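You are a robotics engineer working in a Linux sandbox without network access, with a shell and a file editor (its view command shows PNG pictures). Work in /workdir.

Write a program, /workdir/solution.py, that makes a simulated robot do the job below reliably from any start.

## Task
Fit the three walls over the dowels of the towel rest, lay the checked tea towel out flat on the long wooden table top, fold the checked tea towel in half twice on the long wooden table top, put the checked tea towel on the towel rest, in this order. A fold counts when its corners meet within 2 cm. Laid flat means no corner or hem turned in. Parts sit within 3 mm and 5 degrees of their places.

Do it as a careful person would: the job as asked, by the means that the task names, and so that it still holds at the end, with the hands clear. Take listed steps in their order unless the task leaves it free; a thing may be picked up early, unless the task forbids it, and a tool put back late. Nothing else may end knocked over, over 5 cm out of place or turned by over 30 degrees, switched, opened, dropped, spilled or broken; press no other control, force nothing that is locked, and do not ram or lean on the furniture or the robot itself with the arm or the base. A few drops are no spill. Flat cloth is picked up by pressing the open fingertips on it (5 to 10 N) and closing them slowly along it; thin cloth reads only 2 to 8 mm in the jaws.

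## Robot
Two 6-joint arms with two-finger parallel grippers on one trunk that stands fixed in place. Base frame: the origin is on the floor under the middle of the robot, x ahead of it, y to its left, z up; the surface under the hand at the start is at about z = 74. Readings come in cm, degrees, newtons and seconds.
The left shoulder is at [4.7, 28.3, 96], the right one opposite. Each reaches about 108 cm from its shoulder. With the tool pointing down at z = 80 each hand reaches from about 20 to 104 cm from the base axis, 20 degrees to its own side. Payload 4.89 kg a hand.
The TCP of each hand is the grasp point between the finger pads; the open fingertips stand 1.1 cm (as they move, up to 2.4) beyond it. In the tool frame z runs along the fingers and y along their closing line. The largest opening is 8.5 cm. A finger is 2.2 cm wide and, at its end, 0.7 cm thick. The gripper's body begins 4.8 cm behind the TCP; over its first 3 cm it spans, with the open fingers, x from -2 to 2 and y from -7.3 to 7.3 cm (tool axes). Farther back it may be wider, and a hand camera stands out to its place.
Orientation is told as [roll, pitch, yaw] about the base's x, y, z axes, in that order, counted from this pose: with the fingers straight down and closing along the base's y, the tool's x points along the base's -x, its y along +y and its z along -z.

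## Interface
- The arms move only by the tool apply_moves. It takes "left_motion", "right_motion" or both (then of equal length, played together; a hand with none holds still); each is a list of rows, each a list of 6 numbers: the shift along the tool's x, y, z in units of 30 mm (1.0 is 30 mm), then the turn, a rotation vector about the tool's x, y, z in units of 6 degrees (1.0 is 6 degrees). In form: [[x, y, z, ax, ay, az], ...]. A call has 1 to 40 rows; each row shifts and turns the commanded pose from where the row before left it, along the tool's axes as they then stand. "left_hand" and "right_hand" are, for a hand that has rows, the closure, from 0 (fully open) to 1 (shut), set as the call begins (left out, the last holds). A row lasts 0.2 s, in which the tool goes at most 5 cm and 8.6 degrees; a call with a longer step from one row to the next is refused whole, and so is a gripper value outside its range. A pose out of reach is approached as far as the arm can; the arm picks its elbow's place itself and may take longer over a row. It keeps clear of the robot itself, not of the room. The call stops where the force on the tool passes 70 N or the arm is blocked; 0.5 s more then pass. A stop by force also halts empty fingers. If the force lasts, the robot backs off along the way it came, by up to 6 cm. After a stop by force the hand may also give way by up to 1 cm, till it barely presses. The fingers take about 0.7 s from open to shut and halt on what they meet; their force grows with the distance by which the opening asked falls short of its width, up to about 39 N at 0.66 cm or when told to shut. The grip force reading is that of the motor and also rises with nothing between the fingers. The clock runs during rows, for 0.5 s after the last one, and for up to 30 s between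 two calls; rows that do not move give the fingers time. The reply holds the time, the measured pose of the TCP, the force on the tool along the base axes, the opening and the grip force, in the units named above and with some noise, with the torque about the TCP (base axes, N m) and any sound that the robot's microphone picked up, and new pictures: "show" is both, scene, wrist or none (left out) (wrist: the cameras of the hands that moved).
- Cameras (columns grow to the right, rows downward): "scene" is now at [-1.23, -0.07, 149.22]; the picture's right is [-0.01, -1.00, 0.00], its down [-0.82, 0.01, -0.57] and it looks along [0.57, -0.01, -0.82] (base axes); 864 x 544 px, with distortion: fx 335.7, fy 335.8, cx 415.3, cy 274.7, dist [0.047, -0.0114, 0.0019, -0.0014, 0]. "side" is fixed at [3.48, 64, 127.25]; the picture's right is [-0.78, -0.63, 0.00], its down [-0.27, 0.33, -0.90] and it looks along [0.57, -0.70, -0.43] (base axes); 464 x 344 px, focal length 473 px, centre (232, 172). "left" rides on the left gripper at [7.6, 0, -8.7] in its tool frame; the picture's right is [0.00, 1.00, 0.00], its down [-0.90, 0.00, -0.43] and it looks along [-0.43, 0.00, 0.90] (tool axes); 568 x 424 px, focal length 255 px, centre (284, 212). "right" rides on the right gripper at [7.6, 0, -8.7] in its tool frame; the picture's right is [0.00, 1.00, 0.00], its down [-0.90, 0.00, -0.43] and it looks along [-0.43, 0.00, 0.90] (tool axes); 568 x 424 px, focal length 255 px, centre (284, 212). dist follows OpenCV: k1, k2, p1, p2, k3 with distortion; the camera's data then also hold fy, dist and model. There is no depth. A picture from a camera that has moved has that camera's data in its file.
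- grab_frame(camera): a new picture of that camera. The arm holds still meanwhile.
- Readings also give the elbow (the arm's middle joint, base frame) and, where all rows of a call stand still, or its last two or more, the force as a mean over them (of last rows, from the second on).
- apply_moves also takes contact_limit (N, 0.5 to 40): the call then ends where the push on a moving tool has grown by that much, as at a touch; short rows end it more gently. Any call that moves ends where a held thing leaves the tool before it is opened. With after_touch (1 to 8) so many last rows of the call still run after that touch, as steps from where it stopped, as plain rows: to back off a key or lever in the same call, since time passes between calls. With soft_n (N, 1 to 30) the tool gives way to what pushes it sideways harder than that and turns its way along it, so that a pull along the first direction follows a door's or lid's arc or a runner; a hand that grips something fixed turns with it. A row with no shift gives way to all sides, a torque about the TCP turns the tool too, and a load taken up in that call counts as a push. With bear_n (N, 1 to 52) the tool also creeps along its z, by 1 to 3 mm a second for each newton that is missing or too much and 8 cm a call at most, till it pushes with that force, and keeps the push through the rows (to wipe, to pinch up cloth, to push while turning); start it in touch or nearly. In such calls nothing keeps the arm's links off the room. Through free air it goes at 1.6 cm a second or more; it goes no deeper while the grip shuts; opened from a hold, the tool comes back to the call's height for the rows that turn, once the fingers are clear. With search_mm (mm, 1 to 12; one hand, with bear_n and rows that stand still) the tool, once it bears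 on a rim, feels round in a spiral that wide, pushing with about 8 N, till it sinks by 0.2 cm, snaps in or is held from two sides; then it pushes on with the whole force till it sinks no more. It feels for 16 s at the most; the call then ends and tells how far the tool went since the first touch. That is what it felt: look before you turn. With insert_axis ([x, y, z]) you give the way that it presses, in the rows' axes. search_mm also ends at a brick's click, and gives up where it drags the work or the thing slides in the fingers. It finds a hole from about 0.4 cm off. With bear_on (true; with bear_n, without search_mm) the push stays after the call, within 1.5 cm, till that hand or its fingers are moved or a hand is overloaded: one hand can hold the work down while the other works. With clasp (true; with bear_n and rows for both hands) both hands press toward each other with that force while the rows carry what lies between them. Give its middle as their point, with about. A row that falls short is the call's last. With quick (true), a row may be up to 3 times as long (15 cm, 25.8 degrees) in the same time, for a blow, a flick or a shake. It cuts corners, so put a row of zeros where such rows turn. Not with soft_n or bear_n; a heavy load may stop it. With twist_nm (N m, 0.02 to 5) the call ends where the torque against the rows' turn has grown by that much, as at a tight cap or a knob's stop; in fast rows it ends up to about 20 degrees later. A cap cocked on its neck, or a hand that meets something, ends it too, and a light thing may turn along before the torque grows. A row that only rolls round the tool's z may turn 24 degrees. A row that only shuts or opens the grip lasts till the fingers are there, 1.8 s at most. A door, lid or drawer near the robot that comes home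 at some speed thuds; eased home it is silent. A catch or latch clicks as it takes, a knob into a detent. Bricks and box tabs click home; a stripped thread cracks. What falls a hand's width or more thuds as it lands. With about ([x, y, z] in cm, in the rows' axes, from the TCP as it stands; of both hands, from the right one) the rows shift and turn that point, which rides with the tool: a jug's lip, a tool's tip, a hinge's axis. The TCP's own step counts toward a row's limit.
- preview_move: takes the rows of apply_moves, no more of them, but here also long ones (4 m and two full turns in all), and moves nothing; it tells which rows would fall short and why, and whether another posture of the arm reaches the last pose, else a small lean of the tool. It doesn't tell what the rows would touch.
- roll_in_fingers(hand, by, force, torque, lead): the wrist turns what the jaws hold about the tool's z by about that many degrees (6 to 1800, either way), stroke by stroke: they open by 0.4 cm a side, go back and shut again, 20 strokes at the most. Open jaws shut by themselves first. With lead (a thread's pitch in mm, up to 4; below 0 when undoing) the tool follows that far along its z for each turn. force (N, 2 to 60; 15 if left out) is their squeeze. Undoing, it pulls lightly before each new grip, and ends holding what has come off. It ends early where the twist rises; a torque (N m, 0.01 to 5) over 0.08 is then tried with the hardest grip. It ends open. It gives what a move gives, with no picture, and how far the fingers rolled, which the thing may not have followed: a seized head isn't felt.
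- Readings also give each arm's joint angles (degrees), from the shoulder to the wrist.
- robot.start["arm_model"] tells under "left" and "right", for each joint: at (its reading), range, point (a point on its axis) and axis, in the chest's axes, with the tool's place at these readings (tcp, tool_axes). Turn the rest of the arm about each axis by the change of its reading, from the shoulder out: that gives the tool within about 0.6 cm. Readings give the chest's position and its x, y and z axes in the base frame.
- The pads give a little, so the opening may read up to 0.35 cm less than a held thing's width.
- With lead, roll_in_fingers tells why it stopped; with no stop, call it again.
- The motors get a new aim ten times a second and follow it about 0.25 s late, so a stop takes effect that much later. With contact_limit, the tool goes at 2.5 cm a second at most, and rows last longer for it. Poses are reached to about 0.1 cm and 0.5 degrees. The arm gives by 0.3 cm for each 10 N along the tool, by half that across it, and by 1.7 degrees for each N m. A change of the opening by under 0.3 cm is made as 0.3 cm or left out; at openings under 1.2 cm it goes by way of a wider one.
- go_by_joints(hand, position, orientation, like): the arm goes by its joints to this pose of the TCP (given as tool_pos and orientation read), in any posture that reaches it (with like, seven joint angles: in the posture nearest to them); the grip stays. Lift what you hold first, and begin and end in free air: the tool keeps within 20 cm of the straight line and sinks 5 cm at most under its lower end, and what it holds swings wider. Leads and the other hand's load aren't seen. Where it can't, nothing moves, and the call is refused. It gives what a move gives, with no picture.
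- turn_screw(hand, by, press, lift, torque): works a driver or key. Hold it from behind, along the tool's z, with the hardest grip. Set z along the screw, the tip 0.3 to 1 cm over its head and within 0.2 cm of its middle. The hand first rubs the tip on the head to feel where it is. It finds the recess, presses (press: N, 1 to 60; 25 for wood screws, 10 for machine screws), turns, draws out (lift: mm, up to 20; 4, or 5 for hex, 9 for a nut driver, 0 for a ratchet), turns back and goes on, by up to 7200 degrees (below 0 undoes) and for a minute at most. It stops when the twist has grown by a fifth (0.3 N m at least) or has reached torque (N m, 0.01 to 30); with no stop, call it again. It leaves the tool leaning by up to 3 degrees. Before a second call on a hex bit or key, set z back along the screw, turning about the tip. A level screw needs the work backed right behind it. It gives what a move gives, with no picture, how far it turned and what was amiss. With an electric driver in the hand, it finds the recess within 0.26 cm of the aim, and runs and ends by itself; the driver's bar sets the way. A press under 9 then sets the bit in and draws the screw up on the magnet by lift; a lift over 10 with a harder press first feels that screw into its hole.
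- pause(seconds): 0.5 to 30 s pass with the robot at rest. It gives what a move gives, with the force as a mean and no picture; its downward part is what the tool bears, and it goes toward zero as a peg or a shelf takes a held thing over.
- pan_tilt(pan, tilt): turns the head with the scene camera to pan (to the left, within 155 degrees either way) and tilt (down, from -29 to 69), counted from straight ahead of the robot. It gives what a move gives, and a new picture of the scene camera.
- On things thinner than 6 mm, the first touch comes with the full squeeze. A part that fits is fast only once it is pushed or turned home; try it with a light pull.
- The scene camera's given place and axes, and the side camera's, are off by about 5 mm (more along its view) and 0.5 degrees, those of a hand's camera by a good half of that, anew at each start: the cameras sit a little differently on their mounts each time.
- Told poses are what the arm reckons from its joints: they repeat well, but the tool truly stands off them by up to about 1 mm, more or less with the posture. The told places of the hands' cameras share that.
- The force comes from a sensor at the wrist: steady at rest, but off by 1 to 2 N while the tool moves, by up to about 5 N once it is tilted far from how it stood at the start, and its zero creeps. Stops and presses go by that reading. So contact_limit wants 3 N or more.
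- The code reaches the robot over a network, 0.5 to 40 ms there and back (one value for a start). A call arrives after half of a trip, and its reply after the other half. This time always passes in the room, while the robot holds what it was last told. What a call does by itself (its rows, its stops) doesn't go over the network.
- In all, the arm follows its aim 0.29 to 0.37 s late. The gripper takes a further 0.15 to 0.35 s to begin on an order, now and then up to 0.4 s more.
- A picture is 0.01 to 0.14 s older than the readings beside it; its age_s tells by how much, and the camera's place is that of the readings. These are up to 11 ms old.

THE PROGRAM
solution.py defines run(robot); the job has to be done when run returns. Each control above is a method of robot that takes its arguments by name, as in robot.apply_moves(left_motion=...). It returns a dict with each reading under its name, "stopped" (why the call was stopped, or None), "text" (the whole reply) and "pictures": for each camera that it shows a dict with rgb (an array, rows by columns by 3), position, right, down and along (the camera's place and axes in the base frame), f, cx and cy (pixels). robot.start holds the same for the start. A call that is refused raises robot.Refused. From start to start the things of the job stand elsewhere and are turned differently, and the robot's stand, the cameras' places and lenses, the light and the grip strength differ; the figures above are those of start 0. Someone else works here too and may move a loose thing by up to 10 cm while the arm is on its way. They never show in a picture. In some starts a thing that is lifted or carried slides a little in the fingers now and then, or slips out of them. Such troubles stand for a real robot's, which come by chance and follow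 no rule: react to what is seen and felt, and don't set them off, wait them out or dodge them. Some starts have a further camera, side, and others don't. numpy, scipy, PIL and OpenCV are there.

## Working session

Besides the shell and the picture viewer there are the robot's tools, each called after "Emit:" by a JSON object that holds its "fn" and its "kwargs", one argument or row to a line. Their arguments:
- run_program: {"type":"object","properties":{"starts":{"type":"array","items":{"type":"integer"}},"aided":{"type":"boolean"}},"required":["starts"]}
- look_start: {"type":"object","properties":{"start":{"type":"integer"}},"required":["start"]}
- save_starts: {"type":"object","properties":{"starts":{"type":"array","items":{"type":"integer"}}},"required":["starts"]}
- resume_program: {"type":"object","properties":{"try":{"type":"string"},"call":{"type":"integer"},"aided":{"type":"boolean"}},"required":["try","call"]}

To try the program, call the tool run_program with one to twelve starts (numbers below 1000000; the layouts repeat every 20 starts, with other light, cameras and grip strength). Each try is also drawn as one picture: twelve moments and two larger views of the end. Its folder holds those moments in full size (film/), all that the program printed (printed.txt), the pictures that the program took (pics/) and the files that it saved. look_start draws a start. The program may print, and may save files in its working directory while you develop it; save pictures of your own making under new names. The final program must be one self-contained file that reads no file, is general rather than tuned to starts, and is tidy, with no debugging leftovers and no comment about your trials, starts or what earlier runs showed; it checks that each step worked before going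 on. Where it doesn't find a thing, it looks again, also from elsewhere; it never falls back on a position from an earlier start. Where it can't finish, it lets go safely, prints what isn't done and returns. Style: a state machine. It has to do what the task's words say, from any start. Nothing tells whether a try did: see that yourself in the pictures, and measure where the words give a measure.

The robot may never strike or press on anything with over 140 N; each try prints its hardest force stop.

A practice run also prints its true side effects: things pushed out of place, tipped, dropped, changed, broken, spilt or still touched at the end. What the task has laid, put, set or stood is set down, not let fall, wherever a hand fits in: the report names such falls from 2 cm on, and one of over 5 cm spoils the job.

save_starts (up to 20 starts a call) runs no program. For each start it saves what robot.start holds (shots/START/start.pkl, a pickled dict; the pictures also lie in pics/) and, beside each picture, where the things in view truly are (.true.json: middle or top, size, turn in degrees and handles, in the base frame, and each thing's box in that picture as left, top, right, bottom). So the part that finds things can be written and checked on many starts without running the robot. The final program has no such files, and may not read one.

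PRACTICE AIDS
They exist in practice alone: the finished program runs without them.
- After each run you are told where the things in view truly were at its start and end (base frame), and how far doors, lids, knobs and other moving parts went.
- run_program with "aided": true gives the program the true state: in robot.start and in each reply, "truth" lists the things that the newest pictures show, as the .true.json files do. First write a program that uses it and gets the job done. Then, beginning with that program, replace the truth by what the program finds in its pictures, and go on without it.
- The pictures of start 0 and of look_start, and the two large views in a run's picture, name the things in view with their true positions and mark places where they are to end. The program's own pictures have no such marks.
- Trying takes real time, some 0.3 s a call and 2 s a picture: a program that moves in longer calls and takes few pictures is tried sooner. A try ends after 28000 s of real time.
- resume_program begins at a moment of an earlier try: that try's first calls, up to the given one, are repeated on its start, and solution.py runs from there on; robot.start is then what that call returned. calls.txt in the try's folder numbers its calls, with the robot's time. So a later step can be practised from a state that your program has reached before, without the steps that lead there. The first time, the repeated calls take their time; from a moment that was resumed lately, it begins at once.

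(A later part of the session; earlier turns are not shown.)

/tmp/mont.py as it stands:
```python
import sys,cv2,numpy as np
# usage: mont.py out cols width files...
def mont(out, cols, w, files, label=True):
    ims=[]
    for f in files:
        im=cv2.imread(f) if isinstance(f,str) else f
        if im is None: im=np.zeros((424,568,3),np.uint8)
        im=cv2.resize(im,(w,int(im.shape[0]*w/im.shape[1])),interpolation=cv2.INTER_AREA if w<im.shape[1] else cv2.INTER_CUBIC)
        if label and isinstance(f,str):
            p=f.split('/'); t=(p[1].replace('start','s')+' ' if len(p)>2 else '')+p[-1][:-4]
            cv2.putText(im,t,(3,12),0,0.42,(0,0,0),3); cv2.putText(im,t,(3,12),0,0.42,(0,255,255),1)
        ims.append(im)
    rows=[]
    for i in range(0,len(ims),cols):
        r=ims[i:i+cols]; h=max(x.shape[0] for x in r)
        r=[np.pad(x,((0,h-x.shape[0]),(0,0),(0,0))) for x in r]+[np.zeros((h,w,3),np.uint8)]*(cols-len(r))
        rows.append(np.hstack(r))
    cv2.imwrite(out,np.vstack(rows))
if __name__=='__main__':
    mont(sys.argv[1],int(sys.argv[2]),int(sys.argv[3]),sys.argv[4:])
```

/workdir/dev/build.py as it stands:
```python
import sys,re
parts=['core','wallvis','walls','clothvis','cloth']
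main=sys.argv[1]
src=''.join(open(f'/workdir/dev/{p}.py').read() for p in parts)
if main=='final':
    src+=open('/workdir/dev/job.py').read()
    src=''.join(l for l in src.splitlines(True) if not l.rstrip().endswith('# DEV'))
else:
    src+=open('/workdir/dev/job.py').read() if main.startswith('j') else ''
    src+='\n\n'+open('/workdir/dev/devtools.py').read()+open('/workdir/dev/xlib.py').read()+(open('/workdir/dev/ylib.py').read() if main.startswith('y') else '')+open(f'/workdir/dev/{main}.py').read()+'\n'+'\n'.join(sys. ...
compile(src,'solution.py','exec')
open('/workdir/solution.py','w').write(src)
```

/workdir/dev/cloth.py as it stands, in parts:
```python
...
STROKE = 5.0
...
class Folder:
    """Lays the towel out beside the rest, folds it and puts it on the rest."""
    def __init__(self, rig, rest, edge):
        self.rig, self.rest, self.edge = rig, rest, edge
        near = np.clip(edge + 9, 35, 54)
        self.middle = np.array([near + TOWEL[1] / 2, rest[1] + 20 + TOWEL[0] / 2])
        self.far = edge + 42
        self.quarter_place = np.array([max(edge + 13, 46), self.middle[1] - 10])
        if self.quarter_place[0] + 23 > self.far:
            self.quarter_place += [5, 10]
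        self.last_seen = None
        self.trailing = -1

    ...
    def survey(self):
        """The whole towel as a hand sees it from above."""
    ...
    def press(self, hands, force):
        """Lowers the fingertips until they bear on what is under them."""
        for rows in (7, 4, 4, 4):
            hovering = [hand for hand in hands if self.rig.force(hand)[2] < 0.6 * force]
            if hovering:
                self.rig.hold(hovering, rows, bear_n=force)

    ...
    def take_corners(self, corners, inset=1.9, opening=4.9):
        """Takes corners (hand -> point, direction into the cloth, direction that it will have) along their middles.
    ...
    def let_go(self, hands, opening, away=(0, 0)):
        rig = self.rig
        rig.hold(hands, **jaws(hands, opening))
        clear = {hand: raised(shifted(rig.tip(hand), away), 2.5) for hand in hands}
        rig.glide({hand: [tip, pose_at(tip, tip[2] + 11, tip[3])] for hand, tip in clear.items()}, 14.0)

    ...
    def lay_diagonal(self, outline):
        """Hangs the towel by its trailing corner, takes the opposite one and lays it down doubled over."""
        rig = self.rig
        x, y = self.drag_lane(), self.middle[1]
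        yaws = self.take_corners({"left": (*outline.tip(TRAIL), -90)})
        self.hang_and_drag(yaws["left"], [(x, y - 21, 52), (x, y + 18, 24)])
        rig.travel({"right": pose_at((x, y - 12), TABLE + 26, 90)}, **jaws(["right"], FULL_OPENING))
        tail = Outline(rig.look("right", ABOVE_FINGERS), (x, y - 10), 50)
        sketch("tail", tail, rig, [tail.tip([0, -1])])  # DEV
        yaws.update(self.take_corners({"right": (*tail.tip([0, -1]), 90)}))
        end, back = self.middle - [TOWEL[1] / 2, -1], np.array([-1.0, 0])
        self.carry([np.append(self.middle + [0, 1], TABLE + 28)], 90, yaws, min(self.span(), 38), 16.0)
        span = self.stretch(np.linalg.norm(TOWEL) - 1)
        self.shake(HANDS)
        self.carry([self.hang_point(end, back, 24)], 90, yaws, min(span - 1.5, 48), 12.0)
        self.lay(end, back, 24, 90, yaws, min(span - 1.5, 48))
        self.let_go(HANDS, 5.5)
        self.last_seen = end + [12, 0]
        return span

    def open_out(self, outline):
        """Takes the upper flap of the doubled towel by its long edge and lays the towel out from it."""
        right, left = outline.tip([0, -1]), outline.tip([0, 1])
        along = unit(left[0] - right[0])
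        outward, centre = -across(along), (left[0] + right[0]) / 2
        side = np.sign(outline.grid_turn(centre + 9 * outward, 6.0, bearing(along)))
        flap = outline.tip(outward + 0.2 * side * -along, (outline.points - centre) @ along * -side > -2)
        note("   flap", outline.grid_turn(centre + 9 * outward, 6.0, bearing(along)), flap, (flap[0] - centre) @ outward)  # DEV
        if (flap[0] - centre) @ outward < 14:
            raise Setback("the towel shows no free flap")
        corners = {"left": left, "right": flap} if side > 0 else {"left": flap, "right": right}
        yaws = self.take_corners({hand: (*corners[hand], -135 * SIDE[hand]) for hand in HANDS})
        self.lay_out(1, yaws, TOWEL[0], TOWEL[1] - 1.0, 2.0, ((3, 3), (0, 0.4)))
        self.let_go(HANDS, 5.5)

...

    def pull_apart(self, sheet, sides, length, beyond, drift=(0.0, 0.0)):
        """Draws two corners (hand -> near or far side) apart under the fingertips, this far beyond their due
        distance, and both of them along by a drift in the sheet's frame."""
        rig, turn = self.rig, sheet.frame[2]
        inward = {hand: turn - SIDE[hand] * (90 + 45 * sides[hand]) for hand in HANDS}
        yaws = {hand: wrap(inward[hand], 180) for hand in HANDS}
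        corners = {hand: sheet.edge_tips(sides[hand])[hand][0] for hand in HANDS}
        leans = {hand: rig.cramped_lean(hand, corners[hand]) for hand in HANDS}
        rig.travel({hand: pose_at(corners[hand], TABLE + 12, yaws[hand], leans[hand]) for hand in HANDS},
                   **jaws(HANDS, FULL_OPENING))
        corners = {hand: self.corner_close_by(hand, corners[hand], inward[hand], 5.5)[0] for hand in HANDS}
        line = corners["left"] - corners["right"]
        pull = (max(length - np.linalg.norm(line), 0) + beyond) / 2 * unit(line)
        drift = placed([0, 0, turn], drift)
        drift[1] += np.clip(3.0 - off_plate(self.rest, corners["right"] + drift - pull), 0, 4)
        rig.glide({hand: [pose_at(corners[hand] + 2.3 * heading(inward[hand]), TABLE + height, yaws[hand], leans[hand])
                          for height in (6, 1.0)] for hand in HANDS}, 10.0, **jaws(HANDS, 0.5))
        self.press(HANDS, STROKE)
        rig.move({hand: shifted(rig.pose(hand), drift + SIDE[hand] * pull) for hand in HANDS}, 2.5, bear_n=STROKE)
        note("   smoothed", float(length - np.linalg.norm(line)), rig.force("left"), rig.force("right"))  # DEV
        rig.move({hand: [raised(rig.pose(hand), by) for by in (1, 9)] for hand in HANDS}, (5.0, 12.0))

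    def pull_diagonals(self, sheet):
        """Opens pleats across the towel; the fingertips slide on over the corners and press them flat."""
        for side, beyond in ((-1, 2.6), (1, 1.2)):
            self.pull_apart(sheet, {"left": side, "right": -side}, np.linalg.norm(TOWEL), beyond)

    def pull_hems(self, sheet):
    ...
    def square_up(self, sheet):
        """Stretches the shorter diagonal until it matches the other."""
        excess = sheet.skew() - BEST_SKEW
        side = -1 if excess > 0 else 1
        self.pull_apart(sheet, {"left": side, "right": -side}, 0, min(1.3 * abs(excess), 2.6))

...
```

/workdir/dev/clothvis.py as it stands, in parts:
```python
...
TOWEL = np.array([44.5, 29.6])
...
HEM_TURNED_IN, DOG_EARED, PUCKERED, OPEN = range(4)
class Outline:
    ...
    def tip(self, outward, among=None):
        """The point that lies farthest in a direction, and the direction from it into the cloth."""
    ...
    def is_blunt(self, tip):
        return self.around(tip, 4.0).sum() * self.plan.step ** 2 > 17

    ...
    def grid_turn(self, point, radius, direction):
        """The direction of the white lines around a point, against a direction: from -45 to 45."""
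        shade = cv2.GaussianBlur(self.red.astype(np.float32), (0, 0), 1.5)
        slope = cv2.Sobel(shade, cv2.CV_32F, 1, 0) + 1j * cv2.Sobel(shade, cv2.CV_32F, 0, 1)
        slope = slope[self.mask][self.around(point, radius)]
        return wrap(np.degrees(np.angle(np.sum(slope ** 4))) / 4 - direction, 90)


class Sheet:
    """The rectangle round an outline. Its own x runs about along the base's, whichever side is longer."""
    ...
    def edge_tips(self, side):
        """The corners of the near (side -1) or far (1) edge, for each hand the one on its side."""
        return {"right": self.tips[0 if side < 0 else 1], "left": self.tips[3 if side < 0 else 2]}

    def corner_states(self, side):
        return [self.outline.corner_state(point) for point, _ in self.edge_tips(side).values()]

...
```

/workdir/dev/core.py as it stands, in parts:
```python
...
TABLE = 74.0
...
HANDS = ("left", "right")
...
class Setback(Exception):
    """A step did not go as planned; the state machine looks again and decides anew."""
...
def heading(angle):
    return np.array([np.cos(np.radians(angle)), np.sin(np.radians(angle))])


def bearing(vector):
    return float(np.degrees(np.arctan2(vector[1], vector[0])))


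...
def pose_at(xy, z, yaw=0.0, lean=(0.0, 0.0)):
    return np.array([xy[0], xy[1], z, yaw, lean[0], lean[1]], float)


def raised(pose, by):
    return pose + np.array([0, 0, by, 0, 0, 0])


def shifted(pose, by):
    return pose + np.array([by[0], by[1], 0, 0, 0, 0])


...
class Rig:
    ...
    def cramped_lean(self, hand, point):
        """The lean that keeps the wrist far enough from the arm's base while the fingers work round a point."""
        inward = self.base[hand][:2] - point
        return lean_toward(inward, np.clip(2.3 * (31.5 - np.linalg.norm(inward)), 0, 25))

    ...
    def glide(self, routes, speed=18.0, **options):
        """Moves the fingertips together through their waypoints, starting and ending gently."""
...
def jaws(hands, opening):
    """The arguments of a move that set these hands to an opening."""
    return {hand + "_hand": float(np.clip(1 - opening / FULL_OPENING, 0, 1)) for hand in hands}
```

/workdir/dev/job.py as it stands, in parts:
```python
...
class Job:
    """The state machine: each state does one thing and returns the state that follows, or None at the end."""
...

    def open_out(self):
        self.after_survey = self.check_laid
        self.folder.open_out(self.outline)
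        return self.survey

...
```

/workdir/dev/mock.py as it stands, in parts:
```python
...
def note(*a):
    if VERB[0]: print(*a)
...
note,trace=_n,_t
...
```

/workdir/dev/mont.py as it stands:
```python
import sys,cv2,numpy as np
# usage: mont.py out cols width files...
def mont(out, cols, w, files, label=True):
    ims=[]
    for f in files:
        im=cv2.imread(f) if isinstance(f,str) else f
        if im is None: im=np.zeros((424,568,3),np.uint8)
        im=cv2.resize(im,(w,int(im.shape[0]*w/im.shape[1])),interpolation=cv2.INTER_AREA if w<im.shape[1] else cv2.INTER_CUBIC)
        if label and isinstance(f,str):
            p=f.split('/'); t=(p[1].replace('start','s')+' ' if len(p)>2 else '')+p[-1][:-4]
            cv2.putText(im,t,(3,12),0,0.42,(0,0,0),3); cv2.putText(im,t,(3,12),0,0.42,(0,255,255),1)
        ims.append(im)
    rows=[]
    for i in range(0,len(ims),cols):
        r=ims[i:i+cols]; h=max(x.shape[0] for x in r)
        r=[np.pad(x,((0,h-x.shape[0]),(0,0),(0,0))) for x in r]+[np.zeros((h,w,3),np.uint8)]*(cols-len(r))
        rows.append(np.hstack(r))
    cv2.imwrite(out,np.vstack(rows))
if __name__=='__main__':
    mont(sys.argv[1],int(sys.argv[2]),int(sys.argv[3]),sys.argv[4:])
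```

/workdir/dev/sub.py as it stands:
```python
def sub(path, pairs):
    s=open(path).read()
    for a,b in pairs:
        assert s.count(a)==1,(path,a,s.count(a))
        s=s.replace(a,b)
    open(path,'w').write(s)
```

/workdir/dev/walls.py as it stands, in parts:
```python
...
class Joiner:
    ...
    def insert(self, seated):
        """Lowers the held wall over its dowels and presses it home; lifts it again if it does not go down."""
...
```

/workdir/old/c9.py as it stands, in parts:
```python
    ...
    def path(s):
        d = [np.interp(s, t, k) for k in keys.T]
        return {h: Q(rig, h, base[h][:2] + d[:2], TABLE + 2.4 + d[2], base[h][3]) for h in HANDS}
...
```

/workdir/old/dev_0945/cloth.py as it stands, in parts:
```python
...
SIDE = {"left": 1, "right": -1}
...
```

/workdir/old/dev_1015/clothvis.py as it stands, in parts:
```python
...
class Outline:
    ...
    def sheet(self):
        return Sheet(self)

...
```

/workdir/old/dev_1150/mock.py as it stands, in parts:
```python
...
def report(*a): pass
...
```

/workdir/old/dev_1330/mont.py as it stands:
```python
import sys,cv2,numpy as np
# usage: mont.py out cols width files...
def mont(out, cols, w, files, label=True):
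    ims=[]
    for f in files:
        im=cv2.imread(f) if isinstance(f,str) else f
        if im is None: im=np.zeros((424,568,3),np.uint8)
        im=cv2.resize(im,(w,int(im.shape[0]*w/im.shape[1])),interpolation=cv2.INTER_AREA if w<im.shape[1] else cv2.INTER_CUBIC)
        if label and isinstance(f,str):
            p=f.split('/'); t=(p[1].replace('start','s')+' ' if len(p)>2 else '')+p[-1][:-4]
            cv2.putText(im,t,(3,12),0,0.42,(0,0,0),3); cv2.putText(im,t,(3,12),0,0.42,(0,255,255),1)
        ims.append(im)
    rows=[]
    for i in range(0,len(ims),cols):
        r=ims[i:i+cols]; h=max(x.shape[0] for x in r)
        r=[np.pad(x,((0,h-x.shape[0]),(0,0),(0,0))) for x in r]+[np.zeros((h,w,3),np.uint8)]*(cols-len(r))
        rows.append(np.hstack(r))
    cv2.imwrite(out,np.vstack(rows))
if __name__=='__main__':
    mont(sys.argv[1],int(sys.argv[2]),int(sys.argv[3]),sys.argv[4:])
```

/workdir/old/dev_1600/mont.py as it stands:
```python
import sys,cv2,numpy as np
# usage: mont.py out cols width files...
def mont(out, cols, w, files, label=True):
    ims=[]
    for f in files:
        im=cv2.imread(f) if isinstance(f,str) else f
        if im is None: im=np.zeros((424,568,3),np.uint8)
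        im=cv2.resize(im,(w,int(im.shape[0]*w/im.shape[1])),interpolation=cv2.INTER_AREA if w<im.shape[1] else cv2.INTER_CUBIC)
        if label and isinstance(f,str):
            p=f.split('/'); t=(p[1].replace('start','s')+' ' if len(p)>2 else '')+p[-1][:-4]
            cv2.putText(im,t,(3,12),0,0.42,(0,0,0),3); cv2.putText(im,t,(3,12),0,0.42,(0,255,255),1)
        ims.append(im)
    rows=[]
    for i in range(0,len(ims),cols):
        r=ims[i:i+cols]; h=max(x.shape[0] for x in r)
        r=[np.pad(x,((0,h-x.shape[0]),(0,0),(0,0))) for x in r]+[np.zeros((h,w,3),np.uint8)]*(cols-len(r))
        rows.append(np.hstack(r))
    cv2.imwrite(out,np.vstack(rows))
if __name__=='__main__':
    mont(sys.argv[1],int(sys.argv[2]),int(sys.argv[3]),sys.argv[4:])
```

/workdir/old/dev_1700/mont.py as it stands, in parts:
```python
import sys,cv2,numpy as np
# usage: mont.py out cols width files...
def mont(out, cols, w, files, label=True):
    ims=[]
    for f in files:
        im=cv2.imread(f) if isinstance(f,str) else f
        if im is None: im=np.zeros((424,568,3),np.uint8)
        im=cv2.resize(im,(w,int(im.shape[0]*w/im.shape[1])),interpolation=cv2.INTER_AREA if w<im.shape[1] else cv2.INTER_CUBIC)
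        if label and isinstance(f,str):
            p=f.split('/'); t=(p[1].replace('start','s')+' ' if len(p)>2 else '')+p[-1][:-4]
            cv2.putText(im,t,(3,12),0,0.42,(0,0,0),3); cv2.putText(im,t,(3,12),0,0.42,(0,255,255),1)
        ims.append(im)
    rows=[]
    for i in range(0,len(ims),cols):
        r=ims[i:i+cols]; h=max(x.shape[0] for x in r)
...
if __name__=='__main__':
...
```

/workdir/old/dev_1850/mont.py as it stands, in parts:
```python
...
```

```bash
cd /workdir && cp -r dev old/dev_1955 && cat dev/sub.py
python3 - <<'E'
import sys; sys.path.insert(0,'dev')
from sub import sub
sub('dev/cloth.py',[
# retreat keeps in reach
('''        clear = {hand: raised(shifted(rig.tip(hand), away), 2.5) for hand in hands}
''','''        clear = {hand: raised(shifted(rig.tip(hand), away), 2.5) * [1, 1, 1, 1, 0.75, 0.75] for hand in hands}
'''),
('''            self.quarter_place += [5, 10]''','''            self.quarter_place += [8, 10]'''),
('''        yaws.update(self.take_corners({"right": (*tail.tip([0, -1]), 90)}))
        end, back''','''        yaws.update(self.take_corners({"right": (*tail.tip([0, -1]), 90)}))
        return self.lay_doubled(yaws)

    def turn_over(self, sheet):
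        """Lays the open towel down doubled over, so that it can be opened out with its other face up."""
        def fitness(side):
            return min(sheet.corner_states(side)[1], sheet.corner_states(-side)[0], PUCKERED)

        near_left = sheet.edge_tips(-1)["left"][0]
        side = 1 if self.rig.cramped_lean("left", near_left).any() else max((1, -1), key=fitness)
        self.lay_doubled(self.take_corners({hand: (*sheet.edge_tips(side * SIDE[hand])[hand], -90 * SIDE[hand])
                                            for hand in HANDS}))

    def lay_doubled(self, yaws):
        """Hangs the towel between the corners that the hands hold and lays it down; returns how far apart they are."""
        end, back'''),
('''        """Takes the upper flap of the doubled towel by its long edge and lays the towel out from it."""''',
 '''        """Takes a flap of the doubled towel by its long edge and lays the towel out from it. The lower flap is
        the better one: the upper then falls open, while the lower would unroll and keep its corner curled under."""'''),
('''        side = np.sign(outline.grid_turn(centre + 9 * outward, 6.0, bearing(along)))
        flap = outline.tip(outward + 0.2 * side * -along, (outline.points - centre) @ along * -side > -2)
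        note("   flap", outline.grid_turn(centre + 9 * outward, 6.0, bearing(along)), flap, (flap[0] - centre) @ outward)  # DEV
        if (flap[0] - centre) @ outward < 14:
            raise Setback("the towel shows no free flap")
''','''        upper = np.sign(outline.grid_turn(centre + 9 * outward, 6.0, bearing(along)))
        for side, least in ((-upper, 16), (upper, 14)):
            flap = outline.tip(outward - 0.2 * side * along, (outline.points - centre) @ along * -side > -2)
            note("   flap", upper * 30, "LOWER" if side != upper else "UPPER", flap, (flap[0] - centre) @ outward, outline.is_blunt(flap[0]))  # DEV
            if (flap[0] - centre) @ outward > least and (flap[0] - centre) @ along * -side > 3:
                break
        else:
            raise Setback("the towel shows no free flap")
'''),
('''        rig.glide({hand: [pose_at(corners[hand] + 2.3 * heading(inward[hand]), TABLE + height, yaws[hand], leans[hand])
                          for height in (6, 1.0)] for hand in HANDS}, 10.0, **jaws(HANDS, 0.5))
        self.press(HANDS, STROKE)
''','''
        def over_corners(*way):
            return {hand: [pose_at(corners[hand] + inside * heading(inward[hand]), TABLE + height, yaws[hand], leans[hand])
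                           for inside, height in way] for hand in HANDS}

        if ironing:
            report("   before", rig)  # DEV
            rig.glide(over_corners((5.5, 6), (5.5, 0.45), (3, 0.4), (-2.6, 0.35), (-3, 3)), 8.0, **jaws(HANDS, 0.5))
            report("   wiped ", rig)  # DEV
            rig.glide(over_corners((3, 3), (3, 0.4), (-0.6, 0.35)), 8.0)
            self.press(HANDS, STROKE)
            rig.glide(over_corners((-0.6, 3)), 8.0)
            report("   ironed", rig)  # DEV
        rig.glide(over_corners((2.3, 3 if ironing else 6), (2.3, 1.0)), 10.0, **jaws(HANDS, 0.5))
        self.press(HANDS, STROKE)
'''),
('''length, beyond, drift=(0.0, 0.0)):''','''length, beyond, drift=(0.0, 0.0), ironing=True):'''),
('''        for side, beyond in ((-1, 2.6), (1, 1.2)):
            self.pull_apart(sheet, {"left": side, "right": -side}, np.linalg.norm(TOWEL), beyond)
''','''        self.pull_apart(sheet, {"left": -1, "right": 1}, np.linalg.norm(TOWEL), 2.0)
        self.pull_apart(Sheet(self.survey()), {"left": 1, "right": -1}, np.linalg.norm(TOWEL), 0.4)
'''),
('''0, min(1.3 * abs(excess), 2.6))''','''0, min(0.5 + 0.72 * abs(excess), 2.6), ironing=False)'''),
])
sub('dev/job.py',[
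('''    def open_out(self):''','''    def turn_over(self):
        self.lays, self.dog_ears, self.pulls = 0, 0, []
        self.folder.turn_over(self.sheet)
        self.after_survey = self.open_out
        return self.survey

    def open_out(self):'''),
])
E
cat > dev/j2.py <<'E'
TIME_LIMIT = 560
def _check_walls(self):
    self.folder = self.folder or Folder(self.rig, self.joiner.frame, self.joiner.edge)
    return self.survey
Job.check_walls = _check_walls
Job._check_laid = Job.check_laid
def check_laid(self):
    nxt = self._check_laid()
    if self.outline.area > 1000 and (self.pulls or nxt != self.pull_diagonals) and self.sheet.size[1] > 40: return self.turn_over
    return nxt
Job.check_laid = check_laid
E
python3 dev/build.py j2 && cat dev/mockj.py | head -50 && python3 dev/mock.py 0,10,1 2>&1 | tail -20; python3 dev/mockj.py 2>&1 | tail
```

```text
def sub(path, pairs):
    s=open(path).read()
    for a,b in pairs:
        assert s.count(a)==1,(path,a,s.count(a))
        s=s.replace(a,b)
    open(path,'w').write(s)
"""runs the built solution.py's state machine on the mock (walls stubbed), with a painted towel that follows the steps"""
import sys; sys.argv=sys.argv[:1]
exec(open('/workdir/dev/mock.py').read().split("if __name__")[0])
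G={}; exec(compile(open('/workdir/solution.py').read(),'solution.py','exec'),G)
m=Mock(0); m.poly=rect((52,20),(24,44),2); m.gridturn=2
J=G['Joiner']; F=G['Folder']
def find_rest(s): s.frame=np.array([59.5,-20.5,-85.]); s.edge=28.
def inspect(s): s.fitted=list(G['SEATS'])
J.find_rest,J.inspect,J.calibrate_camera=find_rest,inspect,lambda s,h:None
flat=rect((52,20),(29,44),2)
for name,poly in (('lay_again',rect((52,20),(24,44),2)),('pull_diagonals',flat),('pull_hems',flat+[[0,0],[0,1.2],[0,1.2],[0,0]]),('square_up',flat),('fold_across',rect((52,12),(29.4,22),2)),('fold_along',rect((53,12),(15,22),2)),('even_up',rect((53,12),(15,22),2)),('put_on_rest',rect((59,-20),(15,22),2))):
    def wrap_(fn,poly):
        def g(self,*a): fn(self,*a); m.poly=poly
        return g
    setattr(F,name,wrap_(getattr(F,name),poly))
G['run'](m)
import os
if os.path.exists('/tmp/mock/log.txt'): print(' '.join(l.split(']',1)[1].strip().replace('STATE ','') for l in open('/tmp/mock/log.txt') if any(k in l for k in ('STATE','SETBACK','corners','Error'))))
   diag ok 54 s
   hems ok 45 s
   square ok 18 s
   across ok 30 s
   along ok 42 s
   even ok 40 s
   put ok 43 s
1 edge 19.175 middle [49.8  26.05] rest [ 50.6 -16.2 -89. ]
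   draw ok 31 s
   diag ok 54 s
   open ok 38 s
   again ok 39 s
   again+ ok 39 s
   diag ok 53 s
   hems ok 45 s
   square ok 16 s
   across ok 29 s
   along ok 43 s
   even ok 39 s
   put ok 43 s
Not done: laying the towel flat, the first fold, the second fold, putting the towel on the rest
locate_rest calibrate locate_rest calibrate locate_rest _check_walls survey check_laid corners [3, 3, 3, 2] narrow 23.7 skew -0.05 pull_diagonals survey check_laid corners [3, 3, 3, 2] narrow 28.7 skew 0.29 turn_over survey open_out survey check_laid corners [3, 3, 3, 2] narrow 28.5 skew 0.18 pull_diagonals survey check_laid corners [3, 3, 3, 2] narrow 28.7 skew 0.23 turn_over survey open_out survey check_laid corners [3, 3, 3, 2] narrow 28.5 skew 0.18 pull_diagonals survey check_laid corners [3, 3, 3, 2] narrow 28.7 skew 0.23 turn_over survey open_out survey check_laid corners [3, 3, 3, 2] narrow 28.5 skew 0.18 pull_diagonals survey check_laid corners [3, 3, 3, 2] narrow 28.7 skew 0.23 turn_over survey open_out survey check_laid corners [3, 3, 3, 2] narrow 28.5 skew 0.18 pull_diagonals survey check_laid corners [3, 3, 3, 2] narrow 28.7 skew 0.23 turn_over give_up clear_hands
```

Emit:
{"fn": "run_program", "kwargs": {
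  "starts": [181,183,185,187,190,193],
  "aided": true
}}

```text
start 181: the program ran to its end; ended at 588 s after 283 calls; force stops 0; side effects: none; picture: runs/054_start181/film.png
truly, at the start (base frame, cm): towel rest middle [50.6, -16.2, 75.5], turned -89.0 degrees; long wall middle [33.7, -23.0, 75.8], turned -84.0 degrees; short wall middle [27.5, -26.2, 75.8], turned -91.0 degrees; short wall middle [22.8, -29.7, 75.8], turned -90.0 degrees; checked tea towel middle [49.0, 15.9, 76.1], its own corners [[47.9, 25.1, 76.9], [43.0, 11.6, 74.1], [45.2, 6.5, 75.9], [58.1, 23.8, 74.1]], 23% lying open; long wooden table top top [54.0, 5.0, 74.0], turned 90.0 degrees; towel rest top [49.7, -16.2, 75.2], turned -89.0 degrees; descaler box middle [44.5, -53.0, 75.4], turned 0.0 degrees; sponge box middle [54.0, -60.5, 75.8], turned -90.0 degrees; scourer box middle [41.5, -61.5, 75.9], turned 0.0 degrees; glove box middle [31.0, -53.0, 75.3], turned 0.0 degrees; towel rest leaflet middle [76.7, -14.4, 87.3], turned -87.0 degrees; dish soap box middle [29.0, -61.5, 75.5], turned 0.0 degrees
truly, at the end (base frame, cm): towel rest middle [51.4, -21.2, 75.5], turned -90.0 degrees; long wall middle [33.7, -23.0, 75.8], turned -84.0 degrees; short wall middle [27.5, -26.2, 75.8], turned -91.0 degrees; short wall middle [22.8, -29.7, 75.8], turned -90.0 degrees; checked tea towel middle [43.8, 27.3, 75.2], its own corners [[33.7, 3.7, 75.4], [47.9, 33.8, 74.2], [47.0, 50.0, 74.1], [39.6, 18.1, 74.1]], 34% lying open; long wooden table top top [54.0, 5.0, 74.0], turned 90.0 degrees; towel rest top [50.5, -21.2, 75.2], turned -90.0 degrees; cutlery cup middle [53.5, 62.5, 78.3], turned -90.0 degrees; drying peg middle [53.5, 69.4, 77.4],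 turned -90.0 degrees; glass tier middle [39.0, 69.8, 76.1], turned -90.0 degrees; descaler box middle [44.5, -53.0, 75.4], turned 0.0 degrees; glove box middle [31.0, -53.0, 75.3], turned 0.0 degrees; drying peg middle [53.5, 75.2, 77.4], turned -90.0 degrees; scourer box middle [41.5, -61.5, 75.9], turned 0.0 degrees; sponge box middle [54.0, -60.5, 75.8], turned -90.0 degrees
truly, parts that move: brown carton left top flap turns from 90 (shut) to 0 (open) degrees: 0 at the start, 0 to 0 on the way, 0 at the end; brown carton left wall turns from 90 (shut) to 0 (open) degrees: 2 at the start, 2 to 2 on the way, 2 at the end; brown carton front top flap turns from 90 (shut) to 0 (open) degrees: 0 at the start, 0 to 0 on the way, 0 at the end
Not done: laying the towel flat, the first fold, the second fold, putting the towel on the rest

start 183: the program ran to its end; ended at 584 s after 270 calls; force stops 0; side effects: none; picture: runs/054_start183/film.png
truly, at the start (base frame, cm): towel rest middle [60.5, -26.0, 75.5], turned -96.0 degrees; long wall middle [43.3, -20.0, 75.8], turned -86.0 degrees; short wall middle [38.8, -23.5, 75.8], turned -90.0 degrees; short wall middle [35.3, -10.6, 75.8], turned -90.0 degrees; checked tea towel middle [56.3, 18.1, 76.2], its own corners [[55.3, 29.5, 75.6], [46.8, 13.2, 74.3], [51.5, 11.2, 78.1], [66.6, 22.8, 74.1]], 26% lying open; long wooden table top top [64.0, 5.0, 74.0], turned 90.0 degrees; towel rest top [59.6, -26.0, 75.2], turned -96.0 degrees; towel rest leaflet middle [86.4, -16.7, 87.3], turned -93.0 degrees; descaler box middle [54.5, -53.0, 75.4], turned 0.0 degrees; sponge box middle [64.0, -60.5, 75.8], turned -90.0 degrees; scourer box middle [51.5, -61.5, 75.9], turned 0.0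 degrees; glove box middle [41.0, -53.0, 75.3], turned 0.0 degrees
truly, at the end (base frame, cm): towel rest middle [60.5, -26.0, 75.5], turned -96.0 degrees; long wall middle [44.5, -20.5, 75.8], turned -91.0 degrees; short wall middle [38.8, -23.5, 75.8], turned -90.0 degrees; short wall middle [33.5, -10.6, 75.8], turned -79.0 degrees; checked tea towel middle [62.3, 10.7, 74.6], its own corners [[47.6, -10.5, 75.1], [57.2, 13.8, 74.1], [69.7, 37.0, 74.8], [70.6, -2.6, 74.1]], 42% lying open; long wooden table top top [64.0, 5.0, 74.0], turned 90.0 degrees; towel rest top [59.6, -26.0, 75.2], turned -96.0 degrees; glove box middle [41.0, -53.0, 75.3], turned 0.0 degrees; glass tier middle [49.0, 69.8, 76.1], turned -90.0 degrees; cutlery cup middle [63.5, 62.5, 78.3], turned -90.0 degrees; descaler box middle [54.5, -53.0, 75.4], turned 0.0 degrees; dish soap box middle [39.0, -61.5, 75.5], turned 0.0 degrees; scourer box middle [51.5, -61.5, 75.9], turned 0.0 degrees
truly, parts that move: brown carton left wall turns from 90 (shut) to 0 (open) degrees: 2 at the start, 2 to 2 on the way, 2 at the end; brown carton left bottom flap turns from 90 (shut) to 0 (open) degrees: 0 at the start, 0 to 0 on the way, 0 at the end; brown carton left top flap turns from 90 (shut) to 0 (open) degrees: 0 at the start, 0 to 0 on the way, 0 at the end
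Not done: laying the towel flat, the first fold, the second fold, putting the towel on the rest

start 185: the program ran to its end; ended at 405 s after 219 calls; force stops 0; side effects: tea towel is still touched; picture: runs/054_start185/film.png
truly, at the start (base frame, cm): towel rest middle [59.7, -26.5, 75.5], turned -95.0 degrees; long wall middle [43.4, -17.5, 75.8], turned -88.0 degrees; short wall middle [38.2, -25.6, 75.8], turned -87.0 degrees; short wall middle [33.1, -18.6, 75.8], turned -85.0 degrees; checked tea towel middle [61.5, 21.9, 76.1], its own corners [[61.4, 31.2, 77.3], [55.7, 17.8, 74.1], [55.2, 15.8, 76.9], [70.0, 25.5, 74.1]], 23% lying open; long wooden table top top [64.0, 5.0, 74.0], turned 90.0 degrees; towel rest top [58.8, -26.4, 75.2], turned -95.0 degrees; descaler box middle [54.5, -53.0, 75.4], turned 0.0 degrees; glove box middle [41.0, -53.0, 75.3], turned 0.0 degrees; towel rest leaflet middle [86.3, -12.1, 87.3], turned -88.0 degrees; scourer box middle [51.5, -61.5, 75.9], turned 0.0 degrees; sponge box middle [64.0, -60.5, 75.8], turned -90.0 degrees; dish soap box middle [39.0, -61.5, 75.5], turned 0.0 degrees
truly, at the end (base frame, cm): towel rest middle [59.7, -26.5, 75.5], turned -95.0 degrees; long wall middle [45.4, -17.4, 75.4], turned -90.0 degrees; short wall middle [38.2, -25.6, 75.8], turned -87.0 degrees; short wall middle [33.1, -18.6, 75.8], turned -85.0 degrees; checked tea towel middle [49.3, -26.5, 89.0], its own corners [[39.7, -26.9, 109.3], [50.5, -21.2, 77.9], [62.7, -21.2, 75.3], [42.5, -25.8, 87.3]], 16% lying open; long wooden table top top [64.0, 5.0, 74.0], turned 90.0 degrees; towel rest top [58.8, -26.4, 75.2], turned -95.0 degrees; glove box middle [41.0, -53.0, 75.3],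 turned 0.0 degrees; glass tier middle [49.0, 69.8, 76.1], turned -90.0 degrees; cutlery cup middle [63.5, 62.5, 78.3], turned -90.0 degrees; descaler box middle [54.5, -53.0, 75.4], turned 0.0 degrees; drying peg middle [63.5, 69.4, 77.4], turned -90.0 degrees; dish soap box middle [39.0, -61.5, 75.5], turned 0.0 degrees; scourer box middle [51.5, -61.5, 75.9], turned 0.0 degrees
truly, parts that move: brown carton left wall turns from 90 (shut) to 0 (open) degrees: 2 at the start, 2 to 2 on the way, 2 at the end; brown carton left bottom flap turns from 90 (shut) to 0 (open) degrees: 0 at the start, 0 to 0 on the way, 0 at the end; brown carton left top flap turns from 90 (shut) to 0 (open) degrees: 0 at the start, 0 to 0 on the way, 0 at the end
Setback in survey: the towel was not seen whole
Setback in survey: the towel was not seen whole
Setback in survey: the towel was not seen whole
Setback in survey: the towel was not seen whole
Setback in survey: the towel was not seen whole
Setback in survey: the towel was not seen whole
Setback in survey: the towel was not seen whole
Setback in survey: the towel was not seen whole
Not done: laying the towel flat, the first fold, the second fold, putting the towel on the rest

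start 187: the program ran to its end; ended at 619 s after 288 calls; force stops 0; side effects: none; picture: runs/054_start187/film.png
truly, at the start (base frame, cm): towel rest middle [64.4, -20.6, 75.5], turned -94.0 degrees; long wall middle [48.1, -22.0, 75.8], turned -91.0 degrees; short wall middle [42.4, -23.1, 75.8], turned -91.0 degrees; short wall middle [37.8, -23.1, 75.8], turned -89.0 degrees; checked tea towel middle [67.9, 22.3, 76.0], its own corners [[64.0, 32.1, 76.2], [64.6, 15.9, 74.1], [65.5, 11.7, 76.1], [74.7, 29.6, 74.1]], 25% lying open; long wooden table top top [69.0, 5.0, 74.0], turned 90.0 degrees; towel rest top [63.5, -20.5, 75.2], turned -94.0 degrees; descaler box middle [59.5, -53.0, 75.4], turned 0.0 degrees; glove box middle [46.0, -53.0, 75.3], turned 0.0 degrees; scourer box middle [56.5, -61.5, 75.9], turned 0.0 degrees; dish soap box middle [44.0, -61.5, 75.5], turned 0.0 degrees; towel rest leaflet middle [91.1, -15.2, 87.3], turned -91.0 degrees; sponge box middle [69.0, -60.5, 75.8], turned -90.0 degrees
truly, at the end (base frame, cm): towel rest middle [64.4, -20.6, 75.5], turned -94.0 degrees; long wall middle [48.1, -22.0, 75.8], turned -91.0 degrees; short wall middle [42.4, -23.1, 75.8], turned -91.0 degrees; short wall middle [37.8, -23.1, 75.8], turned -89.0 degrees; checked tea towel middle [46.6, 19.0, 74.6], its own corners [[45.4, 45.4, 74.1], [47.3, 3.4, 74.2], [57.9, -3.1, 75.4], [52.1, 22.4, 74.3]], 40% lying open; long wooden table top top [69.0, 5.0, 74.0], turned 90.0 degrees; towel rest top [63.5, -20.5, 75.2], turned -94.0 degrees; glove box middle [46.0, -53.0, 75.3], turned 0.0 degrees; glass tier middle [54.0, 69.8, 76.1], turned -90.0 degrees; cutlery cup middle [68.5, 62.5, 78.3], turned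 -90.0 degrees; descaler box middle [59.5, -53.0, 75.4], turned 0.0 degrees; dish soap box middle [44.0, -61.5, 75.5], turned 0.0 degrees
truly, parts that move: brown carton left bottom flap turns from 90 (shut) to 0 (open) degrees: 0 at the start, 0 to 0 on the way, 0 at the end; brown carton left wall turns from 90 (shut) to 0 (open) degrees: 2 at the start, 2 to 2 on the way, 2 at the end; brown carton front bottom flap turns from 90 (shut) to 0 (open) degrees: 0 at the start, 0 to 0 on the way, 0 at the end; brown carton left top flap turns from 90 (shut) to 0 (open) degrees: 0 at the start, 0 to 0 on the way, 0 at the end
Not done: laying the towel flat, the first fold, the second fold, putting the towel on the rest

start 190: the program ran to its end; ended at 573 s after 260 calls; force stops 0; side effects: none; picture: runs/054_start190/film.png
truly, at the start (base frame, cm): towel rest middle [80.9, -14.9, 75.5], turned 84.0 degrees; long wall middle [62.3, -25.8, 75.8], turned -90.0 degrees; short wall middle [58.5, -27.5, 75.8], turned -89.0 degrees; short wall middle [52.4, -21.6, 75.8], turned -91.0 degrees; checked tea towel middle [73.9, 22.5, 76.0], its own corners [[74.0, 32.3, 76.0], [69.5, 17.6, 74.1], [70.0, 14.9, 77.4], [84.1, 29.1, 74.1]], 23% lying open; long wooden table top top [84.0, 5.0, 74.0], turned 90.0 degrees; towel rest top [81.8, -15.0, 75.2], turned 84.0 degrees; glove box middle [61.0, -53.0, 75.3], turned 0.0 degrees; descaler box middle [74.5, -53.0, 75.4], turned 0.0 degrees; dish soap box middle [59.0, -61.5, 75.5], turned 0.0 degrees
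truly, at the end (base frame, cm): towel rest middle [80.9, -14.9, 75.5], turned 84.0 degrees; long wall middle [62.3, -25.8, 75.8], turned -90.0 degrees; short wall middle [58.5, -27.5, 75.8], turned -89.0 degrees; short wall middle [52.4, -21.6, 75.8], turned -91.0 degrees; checked tea towel middle [58.7, 27.6, 74.8], its own corners [[64.6, 47.0, 74.1], [51.0, 8.2, 75.2], [61.3, 6.9, 74.1], [65.9, 47.4, 76.1]], 49% lying open; long wooden table top top [84.0, 5.0, 74.0], turned 90.0 degrees; towel rest top [81.8, -15.0, 75.2], turned 84.0 degrees; glove box middle [61.0, -53.0, 75.3], turned 0.0 degrees
truly, parts that move: brown carton left bottom flap turns from 90 (shut) to 0 (open) degrees: 0 at the start, 0 to 0 on the way, 0 at the end; brown carton front bottom flap turns from 90 (shut) to 0 (open) degrees: 0 at the start, 0 to 0 on the way, 0 at the end; brown carton left wall turns from 90 (shut) to 0 (open) degrees: 2 at the start, 2 to 2 on the way, 2 at the end
Not done: laying the towel flat, the first fold, the second fold, putting the towel on the rest

start 193: the program ran to its end; ended at 566 s after 256 calls; force stops 0; side effects: none; picture: runs/054_start193/film.png
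truly, at the start (base frame, cm): towel rest middle [70.6, -21.3, 75.5], turned -91.0 degrees; long wall middle [53.7, -29.7, 75.8], turned 93.0 degrees; short wall middle [47.0, -26.0, 75.8], turned -92.0 degrees; short wall middle [41.9, -21.4, 75.8], turned -87.0 degrees; checked tea towel middle [70.8, 25.3, 76.2], its own corners [[69.4, 35.4, 75.1], [63.4, 18.5, 74.4], [68.0, 18.6, 77.5], [78.7, 29.8, 74.1]], 24% lying open; long wooden table top top [74.0, 5.0, 74.0], turned 90.0 degrees; towel rest top [69.7, -21.3, 75.2], turned -91.0 degrees; descaler box middle [64.5, -53.0, 75.4], turned 0.0 degrees; glove box middle [51.0, -53.0, 75.3], turned 0.0 degrees; towel rest leaflet middle [96.1, -11.1, 87.3], turned -88.0 degrees; scourer box middle [61.5, -61.5, 75.9], turned 0.0 degrees
truly, at the end (base frame, cm): towel rest middle [70.6, -21.3, 75.5], turned -91.0 degrees; long wall middle [53.7, -29.7, 75.8], turned 93.0 degrees; short wall middle [47.0, -26.0, 75.8], turned -92.0 degrees; short wall middle [41.9, -21.4, 75.8], turned -87.0 degrees; checked tea towel middle [51.7, 20.3, 74.3], its own corners [[47.2, -5.2, 75.4], [70.0, 31.0, 76.1], [46.8, 47.3, 75.5], [57.5, 7.5, 74.1]], 62% lying open; long wooden table top top [74.0, 5.0, 74.0], turned 90.0 degrees; towel rest top [69.7, -21.3, 75.2], turned -91.0 degrees; glove box middle [51.0, -53.0, 75.3], turned 0.0 degrees; glass tier middle [59.0, 69.8, 76.1], turned -90.0 degrees; dish soap box middle [49.0, -61.5, 75.5], turned 0.0 degrees
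truly, parts that move: brown carton left bottom flap turns from 90 (shut) to 0 (open) degrees: 0 at the start, 0 to 0 on the way, 0 at the end; brown carton left wall turns from 90 (shut) to 0 (open) degrees: 2 at the start, 2 to 2 on the way, 2 at the end; brown carton front bottom flap turns from 90 (shut) to 0 (open) degrees: 0 at the start, 0 to 0 on the way, 0 at the end; brown carton left top flap turns from 90 (shut) to 0 (open) degrees: 0 at the start, 0 to 0 on the way, 0 at the end
Setback in open_out: the towel shows no free flap
Not done: laying the towel flat, the first fold, the second fold, putting the towel on the rest
```

```bash
cd /workdir && python3 dev/seq.py 054 | cut -c1-150; grep -h "flap" runs/054_start*/log.txt | cut -c1-140
```

```text
== 054_start181
 66 locate_re 0.23 80.9 [18.81 19.06] d6.44 a281  [0003] n13.5 s6.01
 100 draw_out 0.29 81.2 [15.41 32.02] d5.57 a373 0.37
 173 double_ov 0.56 77.6 [25.79 39.91] d14.18 a685 0.44,0.92
 229 open_out 0.70 77.6 [26.93 41.72] d8.91 a871 0.39,0.0,0.23 [3030] n17.3 s4.69
 277 lay_again 0.62 77.3 [22.83 44.47] d9.75 a798 0.23,0.28 [3030] n11.7 s2.53
 327 lay_again 0.71 78.0 [24.65 44.18] d7.81 a892 0.28,0.44 [3033] n15.0 s4.00
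 376 lay_again 0.87 75.6 [25.65 44.44] d2.01 a1121 0.23,0.28 [3133] n24.0 s1.82
 436 pull_diag 0.94 74.9 [28.35 44.53] d2.00 a1222  [3133] n27.2 s3.85
 481 turn_over 0.57 76.2 [22.13 46.46] d10.39 a693 0.32,0.28
 551 open_out 0.55 76.0 [27.07 42.22] d19.34 a667 0.0,0.21,0.16,0.23 [2323] n0.5 s-10.31
== 054_start183
 68 locate_re 0.26 81.0 [20.61 21.41] d6.85 a318  [1003] n12.5 s6.17
 106 draw_out 0.35 82.9 [14.95 35.01] d4.83 a437 0.37
 185 double_ov 0.59 76.6 [22.51 49.57] d13.04 a732 0.23,0.37
 242 open_out 0.44 77.3 [22.08 39.82] d16.75 a502 0.23,0.0,0.23 [0030] n2.3 s9.28
 281 draw_out 0.33 80.0 [18.25 32.05] d9.06 a412 0.48
 357 double_ov 0.57 76.1 [21.39 48.14] d12.05 a689 0.23,0.28
 412 open_out 0.49 78.4 [24.36 43.74] d17.94 a587 0.28,0.21 [3000] n3.2 s10.90
 446 draw_out 0.38 79.4 [17.83 38.49] d9.40 a462 0.32
 522 double_ov 0.58 76.4 [22.   48.07] d11.57 a702 0.32,0.21
== 054_start185
 65 locate_re 0.23 80.8 [18.13 18.89] d6.05 a256  [0312] n9.8 s5.68
 101 draw_out 0.31 79.8 [16.28 29.83] d3.74 a396 0.2
 186 double_ov 0.57 76.8 [22.02 46.63] d11.58 a692 0.09,0.29,0.23
   ! 251.2 survey the towel was not seen whole
   ! 273.6 survey the towel was not seen whole
   ! 295.6 survey the towel was not seen whole
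   ! 317.7 survey the towel was not seen whole
   ! 335.4 survey the towel was not seen whole
   ! 358.6 survey the towel was not seen whole
   ! 380.9 survey the towel was not seen whole
   ! 398.3 survey the towel was not seen whole
== 054_start187
 64 locate_re 0.25 80.9 [18.79 21.37] d7.08 a304  [3302] n9.6 s3.66
 105 draw_out 0.32 79.2 [19.11 29.3 ] d8.73 a399 0.2
 179 double_ov 0.41 77.9 [18.04 43.38] d8.24 a486 0.29,0.29 [3030] n10.8 s-0.41
 219 draw_out 0.30 79.5 [11.67 36.  ] d2.89 a353 0.48
 291 double_ov 0.55 76.7 [21.46 45.72] d10.93 a673 0.23,0.23
 352 open_out 0.54 76.5 [27.38 41.13] d19.26 a661 0.33,0.0,0.29 [3310] n5.6 s10.85
 385 draw_out 0.28 79.1 [10.24 39.91] d4.06 a306 0.4
 457 double_ov 0.61 75.6 [23.27 48.69] d11.97 a733 0.23,0.29
 509 open_out 0.51 76.4 [27.18 42.27] d20.29 a606 0.23,0.23 [3333] n2.6 s11.81
 544 draw_out 0.39 78.0 [17.84 36.85] d7.67 a463 0.36
== 054_start190
 70 locate_re 0.23 80.6 [19.02 19.09] d5.15 a287  [0302] n11.6 s4.26
 107 draw_out 0.38 79.5 [19.58 31.17] d5.89 a474 0.29
 183 double_ov 0.58 77.0 [22.62 45.45] d9.72 a693 0.32,0.29
 240 open_out 0.45 76.9 [20.52 46.73] d15.32 a517 0.0,0.29,0.29 [2323] n0.2 s-7.59
 274 draw_out 0.35 77.6 [13.41 39.85] d6.10 a413 0.29
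 347 double_ov 0.43 78.6 [18.94 45.09] d12.74 a511 0.43,0.24 [3033] n3.7 s4.92
 379 draw_out 0.40 78.0 [15.09 42.03] d6.96 a481 0.29
 453 double_ov 0.44 77.8 [15.18 42.  ] d5.34 a530 0.36,0.4 [3003] n7.3 s1.55
 489 draw_out 0.28 79.8 [12.07 36.81] d5.07 a322 0.36
 567 double_ov 0.49 77.4 [16.81 43.01] d6.39 a598 0.24,0.36
== 054_start193
 66 locate_re 0.24 81.7 [19.3 19.9] d4.92 a298  [0000] n12.5 s3.71
 101 draw_out 0.33 79.9 [18.77 31.45] d8.28 a393 0.32
 177 double_ov 0.53 77.6 [26.12 35.42] d13.26 a658 0.29,0.32
 227 open_out 0.74 77.0 [27.45 37.38] d4.12 a930 0.32,0.32 [1222] n21.9 s0.10
 276 lay_again 0.76 77.5 [25.3  39.54] d2.33 a938 0.29,0.35 [1330] n23.8 s1.55
 326 lay_again 0.76 77.6 [25.47 39.15] d1.42 a969 0.24,0.32 [1303] n24.3 s0.00
 361 draw_out 0.44 77.8 [20.4  43.41] d13.01 a543 1.28
 437 double_ov 0.43 76.6 [15.78 49.7 ] d9.69 a506 0.29,0.29
   ! 437.8 open_out the towel shows no free flap
 446 put_towel 0.43 76.6 [15.83 49.69] d9.74 a502  [0333] n1.0 s-1.67
 484 draw_out 0.30 77.7 [13.23 36.32] d4.45 a356 0.32
 560 double_ov 0.62 76.5 [25.41 45.01] d14.29 a764 0.29,0.45
[ 476|173.2]    flap 30.0 LOWER (array([53.45, 26.37]), -160.0043418125371) 21.01 True
[ 476|173.2]    flap 30.0 UPPER (array([56.63, 17.02]), 156.82457073264732) 24.85 False
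[1461|481.4]    flap 30.0 LOWER (array([56.47, 37.35]), -165.6180848316017) 22.27 True
[ 508|185.0]    flap -30.0 LOWER (array([54.16,  4.4 ]), 170.32264858158533) 16.91 False
[1063|357.2]    flap -30.0 LOWER (array([59.03,  7.86]), 169.3037596948634) 21.70 True
[1563|522.5]    flap -30.0 LOWER (array([57.24,  7.08]), 167.9211762845449) 19.91 True
[ 528|186.8]    flap -30.0 LOWER (array([54.33,  7.76]), 168.3991893906922) 16.62 False
[ 902|291.4]    flap -30.0 LOWER (array([61.96, 14.48]), 171.1511572389233) 20.37 True
[1480|457.4]    flap -30.0 LOWER (array([63.42, 11.51]), 165.24363020332538) 21.54 False
[ 463|183.1]    flap 30.0 LOWER (array([74.64, 39.11]), -170.49583253120275) 21.45 True
[ 486|177.1]    flap 30.0 LOWER (array([63.36, 20.67]), -169.9444609537353) 16.27 True
[ 486|177.1]    flap 30.0 UPPER (array([62.83, 11.65]), 146.48566498107746) 16.31 True
[1367|437.8]    flap 30.0 LOWER (array([60.18, 24.7 ]), 179.8935518558458) 10.82 True
[1367|437.8]    flap 30.0 UPPER (array([61.83, 10.7 ]), 178.82914792583227) 10.85 False
[1367|437.8] SETBACK open_out the towel shows no free flap
```

```bash
cd /workdir && for s in 181 183 185 187 190 193; do echo == $s; grep -E "before|wiped|ironed" runs/054_start$s/log.txt | python3 -c "
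import sys,re,ast,numpy as np
out=''
for l in sys.stdin:
    m=re.match(r'\[ *(\d+)\| *([\d.]+)\]\s+(\w+) +(\[\[.*\]\]) ([\d.]+) ([\d.]+)',l)
    if not m: print(l[:60]); continue
    K=np.array(ast.literal_eval(m[4]))
    D=lambda i,j:np.linalg.norm(K[i,:2]-K[j,:2])
    out+=('%s '%m[2] if m[3]=='before' else ' -> ')+' '.join('%.1f'%z for z in K[:,2]-74)+' (%.1f %.1f)'%(D(0,2),D(1,3))
    if m[3]=='ironed': print(out); out=''
"; done
```

```text
== 181
380.5 0.4 0.1 0.9 0.1 (51.2 48.5) -> 0.5 0.1 0.8 0.1 (51.4 49.3) -> 0.4 0.1 0.4 0.1 (51.9 49.6)
409.4 0.5 0.1 0.5 0.1 (48.5 49.8) -> 0.4 0.1 0.5 0.1 (49.5 49.8) -> 0.4 0.1 0.4 0.1 (49.4 49.8)
== 183
== 185
== 187
== 190
== 193
```

```bash
cd /workdir
ls runs/054_start183/sk_* | sed 's/.*sk_//' | tr '\n' ' '; python3 dev/mont.py v/a.png 6 260 runs/054_start183/sk_0{08,12,13}*.png runs/054_start183/sk_0{20,23,24}*.png runs/054_start187/sk_0{15,16,17,18,19,20}*.png
```

```text
001_survey.png 002_close.png 003_survey.png 004_close.png 005_tail.png 006_close.png 007_snap2.png 008_survey.png 009_close.png 010_close.png 011_close.png 012_snap2.png 013_survey.png 014_close.png 015_survey.png 016_close.png 017_tail.png 018_close.png 019_snap2.png 020_survey.png 021_close.png 022_close.png 023_snap2.png 024_survey.png 025_close.png 026_survey.png 027_close.png 028_tail.png 029_close.png 030_snap2.png 031_survey.png 032_close.png 033_close.png 034_close.png 035_snap2.png 
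```

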